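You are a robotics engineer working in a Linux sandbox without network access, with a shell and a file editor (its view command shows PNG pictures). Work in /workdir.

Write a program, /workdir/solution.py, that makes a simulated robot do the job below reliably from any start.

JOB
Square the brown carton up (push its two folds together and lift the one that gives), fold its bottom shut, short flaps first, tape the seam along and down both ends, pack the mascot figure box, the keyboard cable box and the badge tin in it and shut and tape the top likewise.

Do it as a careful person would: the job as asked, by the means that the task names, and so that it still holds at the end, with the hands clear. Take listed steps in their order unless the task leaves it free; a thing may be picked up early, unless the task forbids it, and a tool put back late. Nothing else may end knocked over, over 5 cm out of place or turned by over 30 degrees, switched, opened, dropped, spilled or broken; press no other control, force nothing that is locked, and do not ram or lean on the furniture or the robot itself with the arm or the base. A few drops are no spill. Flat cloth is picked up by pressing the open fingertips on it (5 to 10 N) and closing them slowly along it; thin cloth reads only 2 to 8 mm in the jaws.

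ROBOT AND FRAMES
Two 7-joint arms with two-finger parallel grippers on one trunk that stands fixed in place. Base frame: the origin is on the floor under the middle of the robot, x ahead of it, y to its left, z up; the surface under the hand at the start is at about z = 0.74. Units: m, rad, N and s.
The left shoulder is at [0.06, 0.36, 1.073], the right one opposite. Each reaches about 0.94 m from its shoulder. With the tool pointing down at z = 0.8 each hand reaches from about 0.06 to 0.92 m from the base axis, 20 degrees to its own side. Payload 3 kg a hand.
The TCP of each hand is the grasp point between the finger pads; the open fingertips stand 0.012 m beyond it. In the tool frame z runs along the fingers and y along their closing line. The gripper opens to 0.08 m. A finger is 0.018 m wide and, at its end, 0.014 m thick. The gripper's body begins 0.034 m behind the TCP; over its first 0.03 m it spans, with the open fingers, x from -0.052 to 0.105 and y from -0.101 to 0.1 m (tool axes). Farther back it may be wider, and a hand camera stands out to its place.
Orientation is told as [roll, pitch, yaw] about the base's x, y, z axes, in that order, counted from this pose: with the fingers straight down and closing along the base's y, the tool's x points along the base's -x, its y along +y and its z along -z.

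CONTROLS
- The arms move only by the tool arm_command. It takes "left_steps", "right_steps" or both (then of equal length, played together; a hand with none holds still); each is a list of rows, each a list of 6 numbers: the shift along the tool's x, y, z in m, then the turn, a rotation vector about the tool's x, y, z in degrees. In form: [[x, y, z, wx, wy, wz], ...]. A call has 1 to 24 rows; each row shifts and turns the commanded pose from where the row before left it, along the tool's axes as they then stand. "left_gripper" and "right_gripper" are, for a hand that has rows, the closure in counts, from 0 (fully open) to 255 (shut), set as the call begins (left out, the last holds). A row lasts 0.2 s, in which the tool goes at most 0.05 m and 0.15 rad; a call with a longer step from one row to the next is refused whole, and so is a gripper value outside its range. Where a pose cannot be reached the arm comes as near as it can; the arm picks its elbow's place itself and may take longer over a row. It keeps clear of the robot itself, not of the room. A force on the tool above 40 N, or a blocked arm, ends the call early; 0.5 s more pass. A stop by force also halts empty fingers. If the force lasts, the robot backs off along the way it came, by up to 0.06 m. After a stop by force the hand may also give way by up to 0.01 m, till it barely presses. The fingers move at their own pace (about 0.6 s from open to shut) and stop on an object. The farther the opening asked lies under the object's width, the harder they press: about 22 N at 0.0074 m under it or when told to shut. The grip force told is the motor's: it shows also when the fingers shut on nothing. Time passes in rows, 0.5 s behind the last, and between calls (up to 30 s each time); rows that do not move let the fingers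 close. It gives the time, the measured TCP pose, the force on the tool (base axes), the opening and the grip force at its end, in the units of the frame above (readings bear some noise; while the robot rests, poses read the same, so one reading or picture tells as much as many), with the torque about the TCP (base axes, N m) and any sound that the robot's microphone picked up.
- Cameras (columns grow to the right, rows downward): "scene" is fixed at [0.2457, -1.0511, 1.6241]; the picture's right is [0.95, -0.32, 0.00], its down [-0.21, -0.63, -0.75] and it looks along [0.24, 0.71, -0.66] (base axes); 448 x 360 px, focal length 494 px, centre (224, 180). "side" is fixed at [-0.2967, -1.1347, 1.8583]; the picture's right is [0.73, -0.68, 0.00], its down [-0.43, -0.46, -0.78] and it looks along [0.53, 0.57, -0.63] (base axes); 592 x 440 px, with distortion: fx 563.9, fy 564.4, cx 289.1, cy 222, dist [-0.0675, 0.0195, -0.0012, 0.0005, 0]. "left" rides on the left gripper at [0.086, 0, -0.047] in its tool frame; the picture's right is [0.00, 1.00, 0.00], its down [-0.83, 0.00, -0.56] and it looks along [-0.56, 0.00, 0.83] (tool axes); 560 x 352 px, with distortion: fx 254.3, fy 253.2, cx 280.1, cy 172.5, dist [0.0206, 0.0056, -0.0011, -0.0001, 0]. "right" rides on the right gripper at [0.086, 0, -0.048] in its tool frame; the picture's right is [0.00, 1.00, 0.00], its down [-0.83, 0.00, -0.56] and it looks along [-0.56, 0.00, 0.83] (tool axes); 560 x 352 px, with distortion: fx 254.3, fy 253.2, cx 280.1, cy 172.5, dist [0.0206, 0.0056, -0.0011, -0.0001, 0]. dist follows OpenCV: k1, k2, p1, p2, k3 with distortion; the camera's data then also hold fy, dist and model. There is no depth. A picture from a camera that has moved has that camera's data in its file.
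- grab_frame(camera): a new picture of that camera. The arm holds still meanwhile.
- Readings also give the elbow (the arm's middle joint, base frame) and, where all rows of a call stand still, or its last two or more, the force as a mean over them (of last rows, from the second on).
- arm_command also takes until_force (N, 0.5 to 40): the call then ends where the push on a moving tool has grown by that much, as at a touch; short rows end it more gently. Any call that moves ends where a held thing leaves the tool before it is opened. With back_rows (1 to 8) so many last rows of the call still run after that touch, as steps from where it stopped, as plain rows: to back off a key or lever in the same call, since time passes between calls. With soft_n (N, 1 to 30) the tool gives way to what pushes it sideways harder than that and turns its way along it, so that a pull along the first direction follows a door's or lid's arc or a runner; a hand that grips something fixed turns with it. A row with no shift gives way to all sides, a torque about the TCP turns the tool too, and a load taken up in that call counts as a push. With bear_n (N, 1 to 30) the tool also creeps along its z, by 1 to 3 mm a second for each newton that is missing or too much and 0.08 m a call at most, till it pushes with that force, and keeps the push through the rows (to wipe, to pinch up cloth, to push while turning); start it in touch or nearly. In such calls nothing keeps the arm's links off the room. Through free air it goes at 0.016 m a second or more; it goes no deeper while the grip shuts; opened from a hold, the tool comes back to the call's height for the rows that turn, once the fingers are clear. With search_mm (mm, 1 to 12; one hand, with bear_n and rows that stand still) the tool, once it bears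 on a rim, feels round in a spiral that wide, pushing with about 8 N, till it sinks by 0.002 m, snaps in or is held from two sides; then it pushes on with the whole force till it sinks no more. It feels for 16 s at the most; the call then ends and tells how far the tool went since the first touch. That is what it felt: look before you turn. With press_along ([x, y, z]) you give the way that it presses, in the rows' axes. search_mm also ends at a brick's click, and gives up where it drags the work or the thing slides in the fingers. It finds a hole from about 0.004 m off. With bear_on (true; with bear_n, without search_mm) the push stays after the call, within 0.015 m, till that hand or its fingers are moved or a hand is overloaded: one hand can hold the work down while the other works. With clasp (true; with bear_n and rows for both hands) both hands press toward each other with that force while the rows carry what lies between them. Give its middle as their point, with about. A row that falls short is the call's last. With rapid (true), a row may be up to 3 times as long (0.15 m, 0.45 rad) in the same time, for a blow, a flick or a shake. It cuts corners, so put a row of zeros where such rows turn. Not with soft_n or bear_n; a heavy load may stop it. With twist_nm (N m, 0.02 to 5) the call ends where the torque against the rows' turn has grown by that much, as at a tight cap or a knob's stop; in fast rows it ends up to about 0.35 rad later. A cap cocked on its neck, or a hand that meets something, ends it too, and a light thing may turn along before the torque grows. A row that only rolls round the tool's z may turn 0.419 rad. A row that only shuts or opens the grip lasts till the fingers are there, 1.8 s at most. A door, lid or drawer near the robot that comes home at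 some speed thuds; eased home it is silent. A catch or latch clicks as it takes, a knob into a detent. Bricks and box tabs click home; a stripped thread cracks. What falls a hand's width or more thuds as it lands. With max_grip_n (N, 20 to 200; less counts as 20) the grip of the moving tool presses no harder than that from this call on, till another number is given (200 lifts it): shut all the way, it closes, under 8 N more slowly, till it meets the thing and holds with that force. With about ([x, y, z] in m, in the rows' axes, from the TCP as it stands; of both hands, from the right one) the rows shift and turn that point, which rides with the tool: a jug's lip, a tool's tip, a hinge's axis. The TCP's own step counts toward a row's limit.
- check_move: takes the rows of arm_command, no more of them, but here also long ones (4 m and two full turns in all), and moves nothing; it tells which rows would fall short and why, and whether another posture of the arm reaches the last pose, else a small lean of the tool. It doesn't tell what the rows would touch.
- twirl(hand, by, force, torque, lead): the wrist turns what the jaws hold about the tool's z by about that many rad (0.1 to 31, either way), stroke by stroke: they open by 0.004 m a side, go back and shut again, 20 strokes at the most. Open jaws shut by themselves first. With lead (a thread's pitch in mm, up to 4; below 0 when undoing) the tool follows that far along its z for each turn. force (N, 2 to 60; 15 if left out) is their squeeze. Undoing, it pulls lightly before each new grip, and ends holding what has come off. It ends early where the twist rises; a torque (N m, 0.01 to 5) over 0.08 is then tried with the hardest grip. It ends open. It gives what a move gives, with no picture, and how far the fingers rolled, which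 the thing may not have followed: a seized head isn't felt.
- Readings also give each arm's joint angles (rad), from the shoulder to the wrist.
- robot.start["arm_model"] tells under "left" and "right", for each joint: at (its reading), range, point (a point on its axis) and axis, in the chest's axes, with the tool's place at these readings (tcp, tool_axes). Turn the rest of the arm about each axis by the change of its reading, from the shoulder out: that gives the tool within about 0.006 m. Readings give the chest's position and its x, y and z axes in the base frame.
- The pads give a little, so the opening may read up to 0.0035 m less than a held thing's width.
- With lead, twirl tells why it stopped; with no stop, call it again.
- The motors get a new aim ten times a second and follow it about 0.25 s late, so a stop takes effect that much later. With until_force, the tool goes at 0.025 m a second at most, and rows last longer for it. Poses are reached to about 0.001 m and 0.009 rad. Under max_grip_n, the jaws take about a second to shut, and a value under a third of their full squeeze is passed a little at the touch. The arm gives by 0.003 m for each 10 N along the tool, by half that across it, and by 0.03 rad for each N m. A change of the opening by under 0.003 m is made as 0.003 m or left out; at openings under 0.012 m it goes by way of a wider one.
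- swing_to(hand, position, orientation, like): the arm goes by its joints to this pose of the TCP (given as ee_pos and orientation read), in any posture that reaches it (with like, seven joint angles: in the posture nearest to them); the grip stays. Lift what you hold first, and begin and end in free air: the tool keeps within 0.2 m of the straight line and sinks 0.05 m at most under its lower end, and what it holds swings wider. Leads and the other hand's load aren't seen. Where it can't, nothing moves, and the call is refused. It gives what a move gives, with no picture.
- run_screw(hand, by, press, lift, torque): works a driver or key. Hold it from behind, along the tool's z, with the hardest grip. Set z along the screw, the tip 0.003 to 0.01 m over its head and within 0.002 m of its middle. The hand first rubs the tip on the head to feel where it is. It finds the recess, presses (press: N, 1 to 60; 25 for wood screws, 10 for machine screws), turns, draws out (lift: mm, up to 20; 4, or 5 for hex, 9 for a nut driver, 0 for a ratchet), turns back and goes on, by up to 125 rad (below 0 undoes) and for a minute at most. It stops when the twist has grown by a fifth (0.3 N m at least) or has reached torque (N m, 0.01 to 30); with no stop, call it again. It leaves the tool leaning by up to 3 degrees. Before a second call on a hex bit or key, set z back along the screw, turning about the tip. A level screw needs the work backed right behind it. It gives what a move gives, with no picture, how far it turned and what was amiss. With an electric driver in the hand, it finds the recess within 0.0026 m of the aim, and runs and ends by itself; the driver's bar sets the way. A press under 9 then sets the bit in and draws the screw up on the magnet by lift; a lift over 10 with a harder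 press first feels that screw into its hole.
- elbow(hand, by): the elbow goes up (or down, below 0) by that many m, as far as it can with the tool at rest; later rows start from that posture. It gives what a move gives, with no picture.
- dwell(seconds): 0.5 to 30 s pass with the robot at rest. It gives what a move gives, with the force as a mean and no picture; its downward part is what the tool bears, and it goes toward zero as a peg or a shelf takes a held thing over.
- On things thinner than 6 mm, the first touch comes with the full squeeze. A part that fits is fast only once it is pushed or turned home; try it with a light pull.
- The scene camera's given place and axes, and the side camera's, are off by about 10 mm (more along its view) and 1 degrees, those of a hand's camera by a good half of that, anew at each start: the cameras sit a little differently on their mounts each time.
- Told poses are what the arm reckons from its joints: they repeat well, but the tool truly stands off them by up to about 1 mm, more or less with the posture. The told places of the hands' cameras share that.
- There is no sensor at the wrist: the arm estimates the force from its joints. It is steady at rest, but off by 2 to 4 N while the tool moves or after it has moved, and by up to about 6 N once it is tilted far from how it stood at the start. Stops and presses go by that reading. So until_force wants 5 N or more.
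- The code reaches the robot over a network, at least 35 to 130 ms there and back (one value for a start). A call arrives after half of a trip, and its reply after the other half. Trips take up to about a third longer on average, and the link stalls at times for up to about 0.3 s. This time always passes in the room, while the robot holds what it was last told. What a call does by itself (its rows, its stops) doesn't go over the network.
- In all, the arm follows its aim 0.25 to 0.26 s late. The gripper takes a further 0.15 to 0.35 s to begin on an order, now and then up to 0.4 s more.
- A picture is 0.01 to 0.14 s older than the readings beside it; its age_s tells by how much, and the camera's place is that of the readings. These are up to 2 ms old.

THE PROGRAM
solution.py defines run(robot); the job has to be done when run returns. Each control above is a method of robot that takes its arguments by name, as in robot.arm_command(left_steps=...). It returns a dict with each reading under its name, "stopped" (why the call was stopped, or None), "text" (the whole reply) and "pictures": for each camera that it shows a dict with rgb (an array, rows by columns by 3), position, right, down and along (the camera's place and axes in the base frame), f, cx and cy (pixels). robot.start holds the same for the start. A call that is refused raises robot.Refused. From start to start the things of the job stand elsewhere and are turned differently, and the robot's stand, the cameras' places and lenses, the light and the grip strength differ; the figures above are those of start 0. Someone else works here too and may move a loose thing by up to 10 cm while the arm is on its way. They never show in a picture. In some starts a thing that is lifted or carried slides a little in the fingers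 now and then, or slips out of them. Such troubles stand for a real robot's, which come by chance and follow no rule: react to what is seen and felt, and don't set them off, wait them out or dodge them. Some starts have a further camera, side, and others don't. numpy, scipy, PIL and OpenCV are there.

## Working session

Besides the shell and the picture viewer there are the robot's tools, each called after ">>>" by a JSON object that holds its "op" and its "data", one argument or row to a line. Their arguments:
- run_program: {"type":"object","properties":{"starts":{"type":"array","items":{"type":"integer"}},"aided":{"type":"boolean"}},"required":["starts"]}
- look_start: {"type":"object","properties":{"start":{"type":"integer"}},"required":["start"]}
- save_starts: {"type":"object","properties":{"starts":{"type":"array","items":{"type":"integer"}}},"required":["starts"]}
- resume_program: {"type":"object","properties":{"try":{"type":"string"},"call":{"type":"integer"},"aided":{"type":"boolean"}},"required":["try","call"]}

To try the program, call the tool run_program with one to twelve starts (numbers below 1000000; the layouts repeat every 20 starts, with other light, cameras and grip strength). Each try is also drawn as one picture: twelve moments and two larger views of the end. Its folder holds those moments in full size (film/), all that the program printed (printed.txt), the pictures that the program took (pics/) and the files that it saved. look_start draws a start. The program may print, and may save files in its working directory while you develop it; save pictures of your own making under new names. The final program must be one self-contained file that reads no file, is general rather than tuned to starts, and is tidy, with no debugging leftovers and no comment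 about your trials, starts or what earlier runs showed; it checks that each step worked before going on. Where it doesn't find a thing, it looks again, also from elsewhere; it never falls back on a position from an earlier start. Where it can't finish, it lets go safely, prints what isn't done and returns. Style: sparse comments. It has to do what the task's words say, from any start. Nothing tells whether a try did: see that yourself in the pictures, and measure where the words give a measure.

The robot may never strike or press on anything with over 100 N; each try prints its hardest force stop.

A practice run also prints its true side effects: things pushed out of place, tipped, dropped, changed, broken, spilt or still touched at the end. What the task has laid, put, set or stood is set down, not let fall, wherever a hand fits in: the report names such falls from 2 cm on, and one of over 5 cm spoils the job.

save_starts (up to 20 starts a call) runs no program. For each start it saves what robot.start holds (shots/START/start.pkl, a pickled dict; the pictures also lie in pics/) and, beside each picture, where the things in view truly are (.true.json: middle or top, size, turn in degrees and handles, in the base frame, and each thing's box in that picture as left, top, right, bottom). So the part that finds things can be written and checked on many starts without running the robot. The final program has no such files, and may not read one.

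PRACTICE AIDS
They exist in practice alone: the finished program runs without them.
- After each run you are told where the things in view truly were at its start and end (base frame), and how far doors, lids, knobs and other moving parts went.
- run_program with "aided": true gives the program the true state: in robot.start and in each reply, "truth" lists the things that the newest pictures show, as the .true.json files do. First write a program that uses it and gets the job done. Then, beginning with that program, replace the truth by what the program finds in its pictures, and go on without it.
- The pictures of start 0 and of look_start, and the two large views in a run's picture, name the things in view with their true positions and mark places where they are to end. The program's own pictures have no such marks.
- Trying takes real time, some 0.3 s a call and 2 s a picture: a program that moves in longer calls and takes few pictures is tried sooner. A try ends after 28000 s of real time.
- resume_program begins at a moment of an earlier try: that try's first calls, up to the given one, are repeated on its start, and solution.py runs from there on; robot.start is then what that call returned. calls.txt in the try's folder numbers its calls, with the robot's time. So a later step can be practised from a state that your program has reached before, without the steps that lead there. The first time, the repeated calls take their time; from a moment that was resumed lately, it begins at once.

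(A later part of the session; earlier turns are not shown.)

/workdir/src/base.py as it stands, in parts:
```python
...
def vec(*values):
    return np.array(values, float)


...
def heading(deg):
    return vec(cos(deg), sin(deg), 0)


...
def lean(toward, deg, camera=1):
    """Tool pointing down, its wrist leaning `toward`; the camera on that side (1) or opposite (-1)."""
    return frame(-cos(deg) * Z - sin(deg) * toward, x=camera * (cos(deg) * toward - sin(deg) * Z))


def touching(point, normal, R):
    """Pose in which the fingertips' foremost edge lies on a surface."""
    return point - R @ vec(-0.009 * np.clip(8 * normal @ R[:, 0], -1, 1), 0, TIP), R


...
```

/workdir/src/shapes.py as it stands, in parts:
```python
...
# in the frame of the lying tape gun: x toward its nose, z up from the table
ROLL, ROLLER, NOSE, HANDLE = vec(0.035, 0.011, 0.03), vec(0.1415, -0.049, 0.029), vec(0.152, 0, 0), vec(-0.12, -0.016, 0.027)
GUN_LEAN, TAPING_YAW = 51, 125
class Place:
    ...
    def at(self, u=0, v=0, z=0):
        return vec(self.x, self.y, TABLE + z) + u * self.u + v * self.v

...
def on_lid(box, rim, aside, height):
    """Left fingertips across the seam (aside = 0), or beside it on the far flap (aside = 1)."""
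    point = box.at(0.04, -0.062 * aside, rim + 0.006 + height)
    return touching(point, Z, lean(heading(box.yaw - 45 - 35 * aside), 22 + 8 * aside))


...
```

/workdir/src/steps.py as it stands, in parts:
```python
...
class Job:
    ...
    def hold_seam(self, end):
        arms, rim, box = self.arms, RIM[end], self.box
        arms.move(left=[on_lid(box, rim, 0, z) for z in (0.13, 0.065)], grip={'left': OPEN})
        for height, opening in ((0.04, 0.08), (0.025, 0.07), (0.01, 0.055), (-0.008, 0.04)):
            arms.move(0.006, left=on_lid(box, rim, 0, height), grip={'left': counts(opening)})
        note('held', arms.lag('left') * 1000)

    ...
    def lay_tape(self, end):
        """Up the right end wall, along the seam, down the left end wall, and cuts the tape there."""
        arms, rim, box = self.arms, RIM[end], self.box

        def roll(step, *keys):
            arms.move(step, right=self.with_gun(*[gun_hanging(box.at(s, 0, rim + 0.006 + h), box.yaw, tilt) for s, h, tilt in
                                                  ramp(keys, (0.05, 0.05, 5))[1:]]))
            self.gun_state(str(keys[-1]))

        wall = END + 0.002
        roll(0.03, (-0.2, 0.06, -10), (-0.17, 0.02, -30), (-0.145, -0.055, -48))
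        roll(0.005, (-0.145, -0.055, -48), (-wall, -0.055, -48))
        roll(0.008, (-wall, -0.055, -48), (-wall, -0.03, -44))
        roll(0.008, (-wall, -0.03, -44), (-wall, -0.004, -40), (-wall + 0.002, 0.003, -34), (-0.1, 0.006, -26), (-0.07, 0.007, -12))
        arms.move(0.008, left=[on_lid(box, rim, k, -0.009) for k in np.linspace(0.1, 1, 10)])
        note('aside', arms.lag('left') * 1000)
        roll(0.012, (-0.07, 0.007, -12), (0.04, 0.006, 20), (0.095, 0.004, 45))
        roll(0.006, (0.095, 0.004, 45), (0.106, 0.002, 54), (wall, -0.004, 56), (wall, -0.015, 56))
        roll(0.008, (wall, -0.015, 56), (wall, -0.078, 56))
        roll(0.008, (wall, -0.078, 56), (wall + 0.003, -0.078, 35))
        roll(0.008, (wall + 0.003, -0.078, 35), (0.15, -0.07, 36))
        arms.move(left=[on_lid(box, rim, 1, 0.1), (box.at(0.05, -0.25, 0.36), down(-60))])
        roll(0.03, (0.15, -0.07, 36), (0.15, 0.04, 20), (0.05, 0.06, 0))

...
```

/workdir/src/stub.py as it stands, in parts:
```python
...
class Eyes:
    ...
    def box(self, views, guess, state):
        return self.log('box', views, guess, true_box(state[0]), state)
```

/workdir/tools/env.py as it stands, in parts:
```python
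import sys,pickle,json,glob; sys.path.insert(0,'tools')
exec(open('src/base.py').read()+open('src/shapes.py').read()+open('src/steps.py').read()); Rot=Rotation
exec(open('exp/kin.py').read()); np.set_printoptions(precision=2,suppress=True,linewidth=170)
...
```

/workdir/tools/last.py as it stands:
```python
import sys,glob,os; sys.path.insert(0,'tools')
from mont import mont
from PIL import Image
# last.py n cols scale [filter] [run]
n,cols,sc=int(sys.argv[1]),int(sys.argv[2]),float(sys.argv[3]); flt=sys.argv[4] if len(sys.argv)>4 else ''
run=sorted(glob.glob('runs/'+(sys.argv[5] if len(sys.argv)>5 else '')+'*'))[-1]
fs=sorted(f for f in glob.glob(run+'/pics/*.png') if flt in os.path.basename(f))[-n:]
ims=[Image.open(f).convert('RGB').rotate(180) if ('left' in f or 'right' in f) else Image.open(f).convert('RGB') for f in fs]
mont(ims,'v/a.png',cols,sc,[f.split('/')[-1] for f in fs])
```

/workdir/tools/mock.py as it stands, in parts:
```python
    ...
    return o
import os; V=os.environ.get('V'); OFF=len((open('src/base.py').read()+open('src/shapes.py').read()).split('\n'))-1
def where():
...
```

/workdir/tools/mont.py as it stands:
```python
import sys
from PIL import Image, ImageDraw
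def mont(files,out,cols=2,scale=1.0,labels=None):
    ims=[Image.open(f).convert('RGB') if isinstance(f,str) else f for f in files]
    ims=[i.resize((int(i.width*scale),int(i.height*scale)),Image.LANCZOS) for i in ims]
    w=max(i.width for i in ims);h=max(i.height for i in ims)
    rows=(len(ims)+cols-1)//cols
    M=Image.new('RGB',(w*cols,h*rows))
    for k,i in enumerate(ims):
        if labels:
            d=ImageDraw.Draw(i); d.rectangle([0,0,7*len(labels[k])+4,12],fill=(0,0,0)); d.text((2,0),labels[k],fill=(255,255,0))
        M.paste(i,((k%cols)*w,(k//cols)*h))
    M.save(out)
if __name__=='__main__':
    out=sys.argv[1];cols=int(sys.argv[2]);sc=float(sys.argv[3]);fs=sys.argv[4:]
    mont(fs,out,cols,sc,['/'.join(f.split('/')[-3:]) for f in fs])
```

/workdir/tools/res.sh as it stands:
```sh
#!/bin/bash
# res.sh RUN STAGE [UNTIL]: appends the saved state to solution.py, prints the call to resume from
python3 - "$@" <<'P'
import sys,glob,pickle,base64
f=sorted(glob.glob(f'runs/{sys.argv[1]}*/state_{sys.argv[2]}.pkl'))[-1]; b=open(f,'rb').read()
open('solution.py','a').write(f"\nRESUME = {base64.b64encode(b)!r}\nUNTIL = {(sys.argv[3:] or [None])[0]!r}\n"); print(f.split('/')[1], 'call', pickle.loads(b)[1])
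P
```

```bash
cd /workdir; cat tools/n.sh; for s in 0 8; do tail -9 runs/061_start$s/notes.txt | cut -c1-330; done; python3 tools/last.py 6 3 0.9 s 061_start0
```

```text
#!/bin/bash
# n.sh run [from-line] [cols]: notes without joint angles
for d in runs/$1*; do echo "== $d"; tail -n +${2:-1} $d/notes.txt | sed -e 's/ q\[.*//' -e 's/  */ /g' -e 's/\[ /[/g' -e 's/\. / /g' -e 's/\.\]/]/g' -e 's/ [a-z]*[BT]=-\?0\b//g' -e 's/ backW=[0-9]*//' -e 's/ rightW=[0-9]*//' | cut -c1-${3:-200}; done
95 gun 0.022 | t=162 F[-1.  1.  0.][-2. -0.  2.] C[0.489, -0.255, 0.866] -55.0 90 backB=34 backT=0 backW=90 frontB=30 frontT=1 leftB=85 leftT=0 leftW=90 rightB=85 rightT=0 rightW=90 q[ 0.5  0.5  0.1  1.3  0.3  1.7 -0.1] [ 1.1 -1.3 -1.9  2.5 -1.7  1.2 -2.9]
100 stood [-3.4  0.1 57.6] 21.800  | t=172 F[-1. -1.  0.][-1.  0. -2.] C[0.489, -0.255, 0.866] -55.0 90 backB=34 backT=0 backW=90 frontB=30 frontT=1 leftB=85 leftT=0 leftW=90 rightB=85 rightT=0 rightW=90 q[ 0.5  0.5  0.1  1.3  0.3  1.7 -0.1] [ 2.1 -1.  -1.8  1.4 -0.9  2.1 -3.1]
103 hung [-4.3  0.7 59.2] 21.800  | t=178 F[-1. -0.  0.][-2.  0. -4.] C[0.489, -0.255, 0.866] -55.0 90 backB=34 backT=0 backW=90 frontB=30 frontT=1 leftB=85 leftT=0 leftW=90 rightB=85 rightT=0 rightW=90 q[ 0.5  0.5  0.1  1.3  0.3  1.7 -0.1] [ 1.6 -0.4 -1.7  1.7  0.2  0.9 -0.8]
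108 held [ 4.5 -0.6 24.2] | t=186 F[-4.  7. 37.][-2. -0. -4.] C[0.476, -0.277, 0.866] -52.0 90 backB=60 backT=-1 backW=88 frontB=73 frontT=7 leftB=89 leftT=0 leftW=92 rightB=89 rightT=0 rightW=92 q[ 0.6  0.6  0.3  1.7  0.3  0.6 -1.2] [ 1.6 -0.4 -1.7  1.7  0.2  0.9 -0.8]
111 (-0.145, -0.055, -48) [-4.   2.5 59.2] 21.800  | t=189 F[-3.  7. 37.][-1.  1. -3.] C[0.476, -0.277, 0.866] -52.0 90 backB=60 backT=-1 backW=88 frontB=73 frontT=7 leftB=89 leftT=0 leftW=92 rightB=89 rightT=0 rightW=92 q[ 0.6  0.6  0.3  1.7  0.3  0.6 -1.1] [ 2.  -1.  -2.1  1.3  0.2  1.2 -0.7]
114 (-0.1106, -0.055, -48) [-4.4  8.6 59.3] 23.000  | t=191 F[-3.  6. 36.][ 2. -3. -4.] C[0.476, -0.277, 0.866] -52.0 90 backB=60 backT=-1 backW=88 frontB=73 frontT=7 leftB=89 leftT=0 leftW=92 rightB=89 rightT=0 rightW=92 q[ 0.6  0.6  0.3  1.7  0.3  0.6 -1.1] [ 2.  -1.  -2.   1.5  0.2  1.1 -0.7]
117 (-0.1106, -0.03, -44) [-4.6  9.7 58.1] 23.000  | t=193 F[-3.  6. 36.][-1. -1. -4.] C[0.476, -0.277, 0.866] -52.0 90 backB=60 backT=-1 backW=88 frontB=73 frontT=7 leftB=89 leftT=0 leftW=92 rightB=89 rightT=0 rightW=92 q[ 0.6  0.6  0.3  1.7  0.3  0.6 -1.1] [ 1.9 -0.9 -2.   1.6  0.2  1.1 -0.7]
121 (-0.07, 0.007, -12) [-6.6 24.3 58.2] 26.100  | t=201 F[-2.  6. 36.][ 2. -2. -2.] C[0.476, -0.277, 0.866] -53.0 90 backB=60 backT=-0 backW=88 frontB=74 frontT=7 leftB=89 leftT=0 leftW=92 rightB=89 rightT=0 rightW=92 q[ 0.6  0.6  0.3  1.7  0.3  0.6 -1.1] [ 1.2 -0.4 -1.2  2.2  0.2  0.7 -0.7]
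122 TROUBLE stopped in row 3 (left hand): the force on the tool passed its limit at 40 N (the readings are from after the stop); the commanded pose is now the measured one | t=202 F[1. 0. 3.][-0.  1. -2.] C[0.46, -0.25, 0.866] -64.0 90 backB=50 backT=-0 backW=90 frontB=43 frontT=-0 leftB=87 leftT=0 leftW=90 rightB=87 rightT=0 ri
61 near pinched 0.003 | t=102 F[-2. -3.  2.][0. 1. 1.] C[0.432, -0.167, 0.866] -88.0 90 backB=65 backT=0 backW=92 frontB=-0 frontT=0 leftB=87 leftT=0 leftW=88 rightB=89 rightT=-0 rightW=88 q[ 0.3  0.4  0.3  2.2  2.3  1.  -0.9] [-0.5 -0.   0.2  2.6  1.2  1.5  0.5]
62 both 66  | t=106 F[-0. -1.  1.][2. 0. 6.] C[0.432, -0.168, 0.866] -88.0 90 backB=65 backT=0 backW=91 frontB=65 frontT=1 leftB=89 leftT=0 leftW=89 rightB=89 rightT=-0 rightW=89 q[ 0.3  0.4  0.3  2.2  2.3  1.  -0.9] [-0.5  0.4  0.3  2.2  1.   1.7  1.7]
69 turned [-0.7  0.2  0.1] [ 1.  -3.3  0.6] | t=124 F[-4.  2. -0.][ 4. -4. -1.] C[0.451, -0.209, 0.866] -55.0 90 backB=34 backT=0 backW=90 frontB=30 frontT=1 leftB=85 leftT=0 leftW=90 rightB=86 rightT=-0 rightW=90 q[ 0.9  0.3  0.   2.4  0.5  0.  -0.5] [ 0.   0.3  0.1  2.1  0.4  1.  -2.4]
73 box (0.513,-0.164,125) | t=129 F[-2.  2. -1.][ 1.  0. -2.] C[0.45, -0.208, 0.866] -55.0 90 backB=34 backT=0 backW=90 frontB=30 frontT=1 leftB=85 leftT=0 leftW=90 rightB=86 rightT=-0 rightW=90 q[ 0.8  0.3 -0.2  1.6  0.4  1.6 -0.3] [-0.2 -0.4 -0.1  2.5 -0.   1.1 -1.9]
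80 gun 0.022 | t=143 F[-2. -0.  0.][ 3.  3. -1.] C[0.45, -0.208, 0.866] -55.0 90 backB=34 backT=0 backW=90 frontB=30 frontT=1 leftB=85 leftT=0 leftW=90 rightB=86 rightT=-0 rightW=90 q[ 0.8  0.3 -0.2  1.6  0.4  1.6 -0.3] [ 1.1 -1.3 -1.9  2.6 -1.7  1.2 -2.6]
85 stood [-4.2  0.4 54.5] 21.800  | t=154 F[-1.  1. -0.][-1.  1. -6.] C[0.45, -0.208, 0.866] -55.0 90 backB=34 backT=0 backW=90 frontB=30 frontT=1 leftB=85 leftT=0 leftW=90 rightB=86 rightT=-0 rightW=90 q[ 0.8  0.3 -0.2  1.6  0.4  1.6 -0.3] [ 2.1 -1.  -1.7  1.4 -0.9  2.1 -2.9]
88 hung [-4.5  1.5 53.2] 21.800  | t=160 F[-2.  1. -1.][ 1.  0. -4.] C[0.45, -0.208, 0.866] -55.0 90 backB=34 backT=0 backW=90 frontB=30 frontT=1 leftB=85 leftT=0 leftW=90 rightB=86 rightT=-0 rightW=90 q[ 0.8  0.3 -0.2  1.6  0.4  1.6 -0.3] [ 1.3 -0.4 -1.3  1.9  0.1  0.8 -0.7]
93 held [ 4.4  0.6 23.6] | t=170 F[-4.  4. 38.][ 1.  2. -4.] C[0.423, -0.22, 0.866] -57.0 90 backB=58 backT=1 backW=89 frontB=30 frontT=0 leftB=88 leftT=0 leftW=91 rightB=87 rightT=-0 rightW=91 q[ 0.9  0.4 -0.   2.   0.6  0.6 -1.4] [ 1.3 -0.4 -1.3  1.9  0.1  0.9 -0.7]
94 TROUBLE stopped in row 2 (left hand): the force on the tool passed its limit at 41 N (the readings are from after the stop); the commanded pose is now the measured one | t=170 F[ 0. -0.  4.][ 6.  1. -6.] C[0.416, -0.217, 0.866] -60.0 90 backB=51 backT=1 backW=89 frontB=30 frontT=1 leftB=88 leftT=0 leftW=91 rightB=86 rightT=-0
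```

View /workdir/v/a.png

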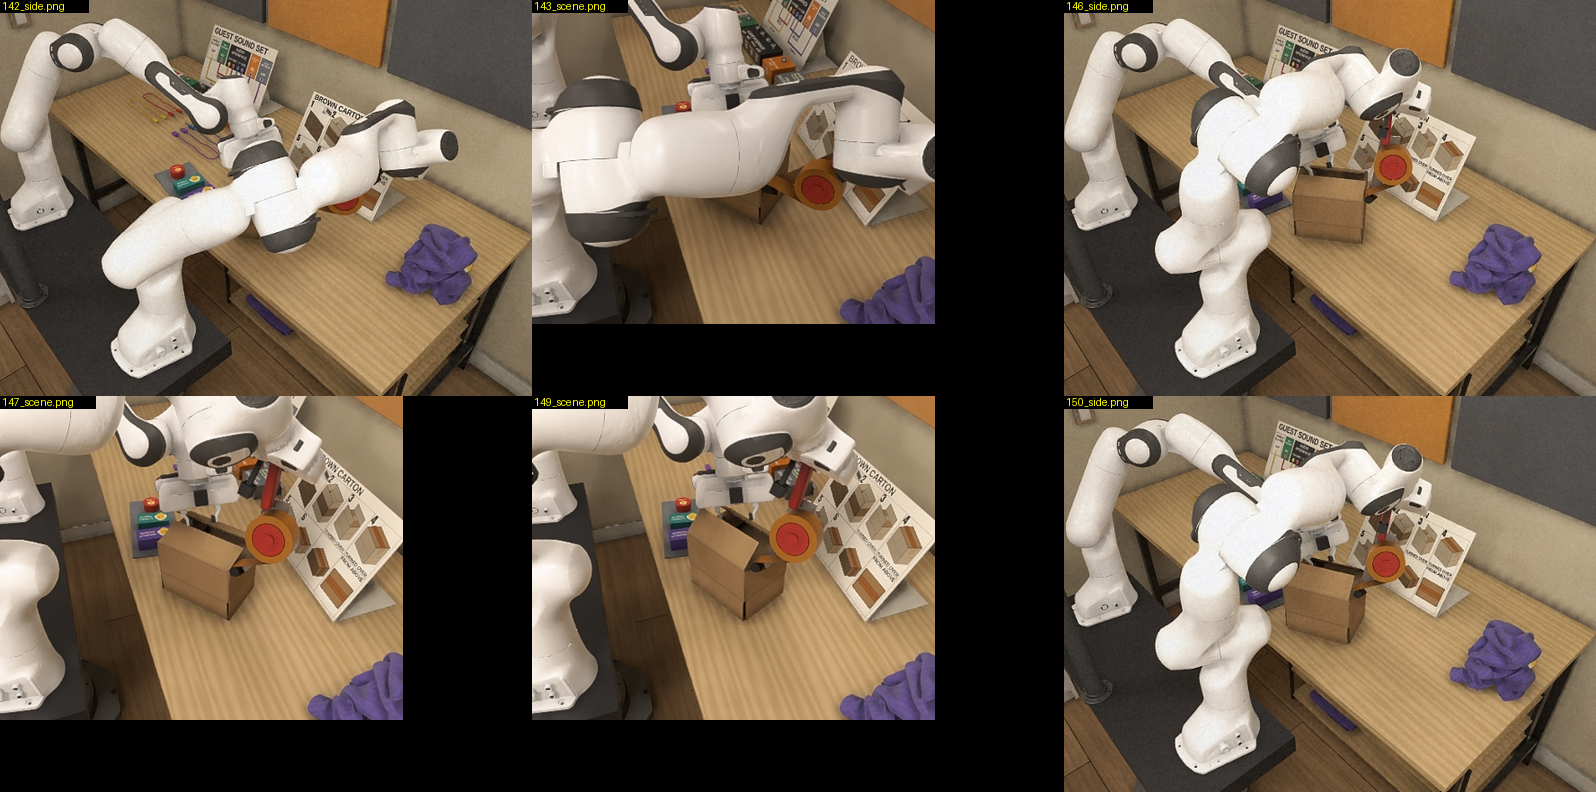

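```bash
cd /workdir; python3 - <<'P'
s=open('src/shapes.py').read()
s=s.replace("vec(-0.12, -0.016, 0.027)","vec(-0.126, -0.016, 0.027)")
s=s.replace("""    point = box.at(0.04, -0.062 * aside, rim + 0.006 + height)
    return touching(point, Z, lean(heading(box.yaw - 45 - 35 * aside), 22 + 8 * aside))""",
"""    point = box.at(0.05, -0.062 * aside ** 2, rim + 0.006 + height)
    return touching(point, Z, lean(heading(box.yaw - 80 * aside), 12 + 18 * aside ** 0.4))""")
open('src/shapes.py','w').write(s)
s=open('src/steps.py').read()
s=s.replace("((0.04, 0.08), (0.025, 0.07), (0.01, 0.055), (-0.008, 0.04))","((0.04, 0.08), (0.025, 0.06), (0.01, 0.045), (-0.008, 0.035))")
s=s.replace("for k in np.linspace(0.1, 1, 10)])","for k in np.linspace(0, 1, 12) ** 1.5])")
open('src/steps.py','w').write(s)
P
./mk.sh src/base.py src/shapes.py src/dev.py src/stub.py src/steps.py exp/m2.py; tools/res.sh 061_start0 tapeB tapeB
```

```text
061_start0 call 81
```

```bash
cd /workdir && ls && wc -l src/*.py exp/m2.py
```

```text
__pycache__
exp
mk.sh
pics
runs
shots
solution.py
src
start0
tools
v
  185 src/base.py
   35 src/dev.py
  241 src/shapes.py
  439 src/steps.py
   46 src/stub.py
   11 src/sv.py
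   32 exp/m2.py
  989 total
```

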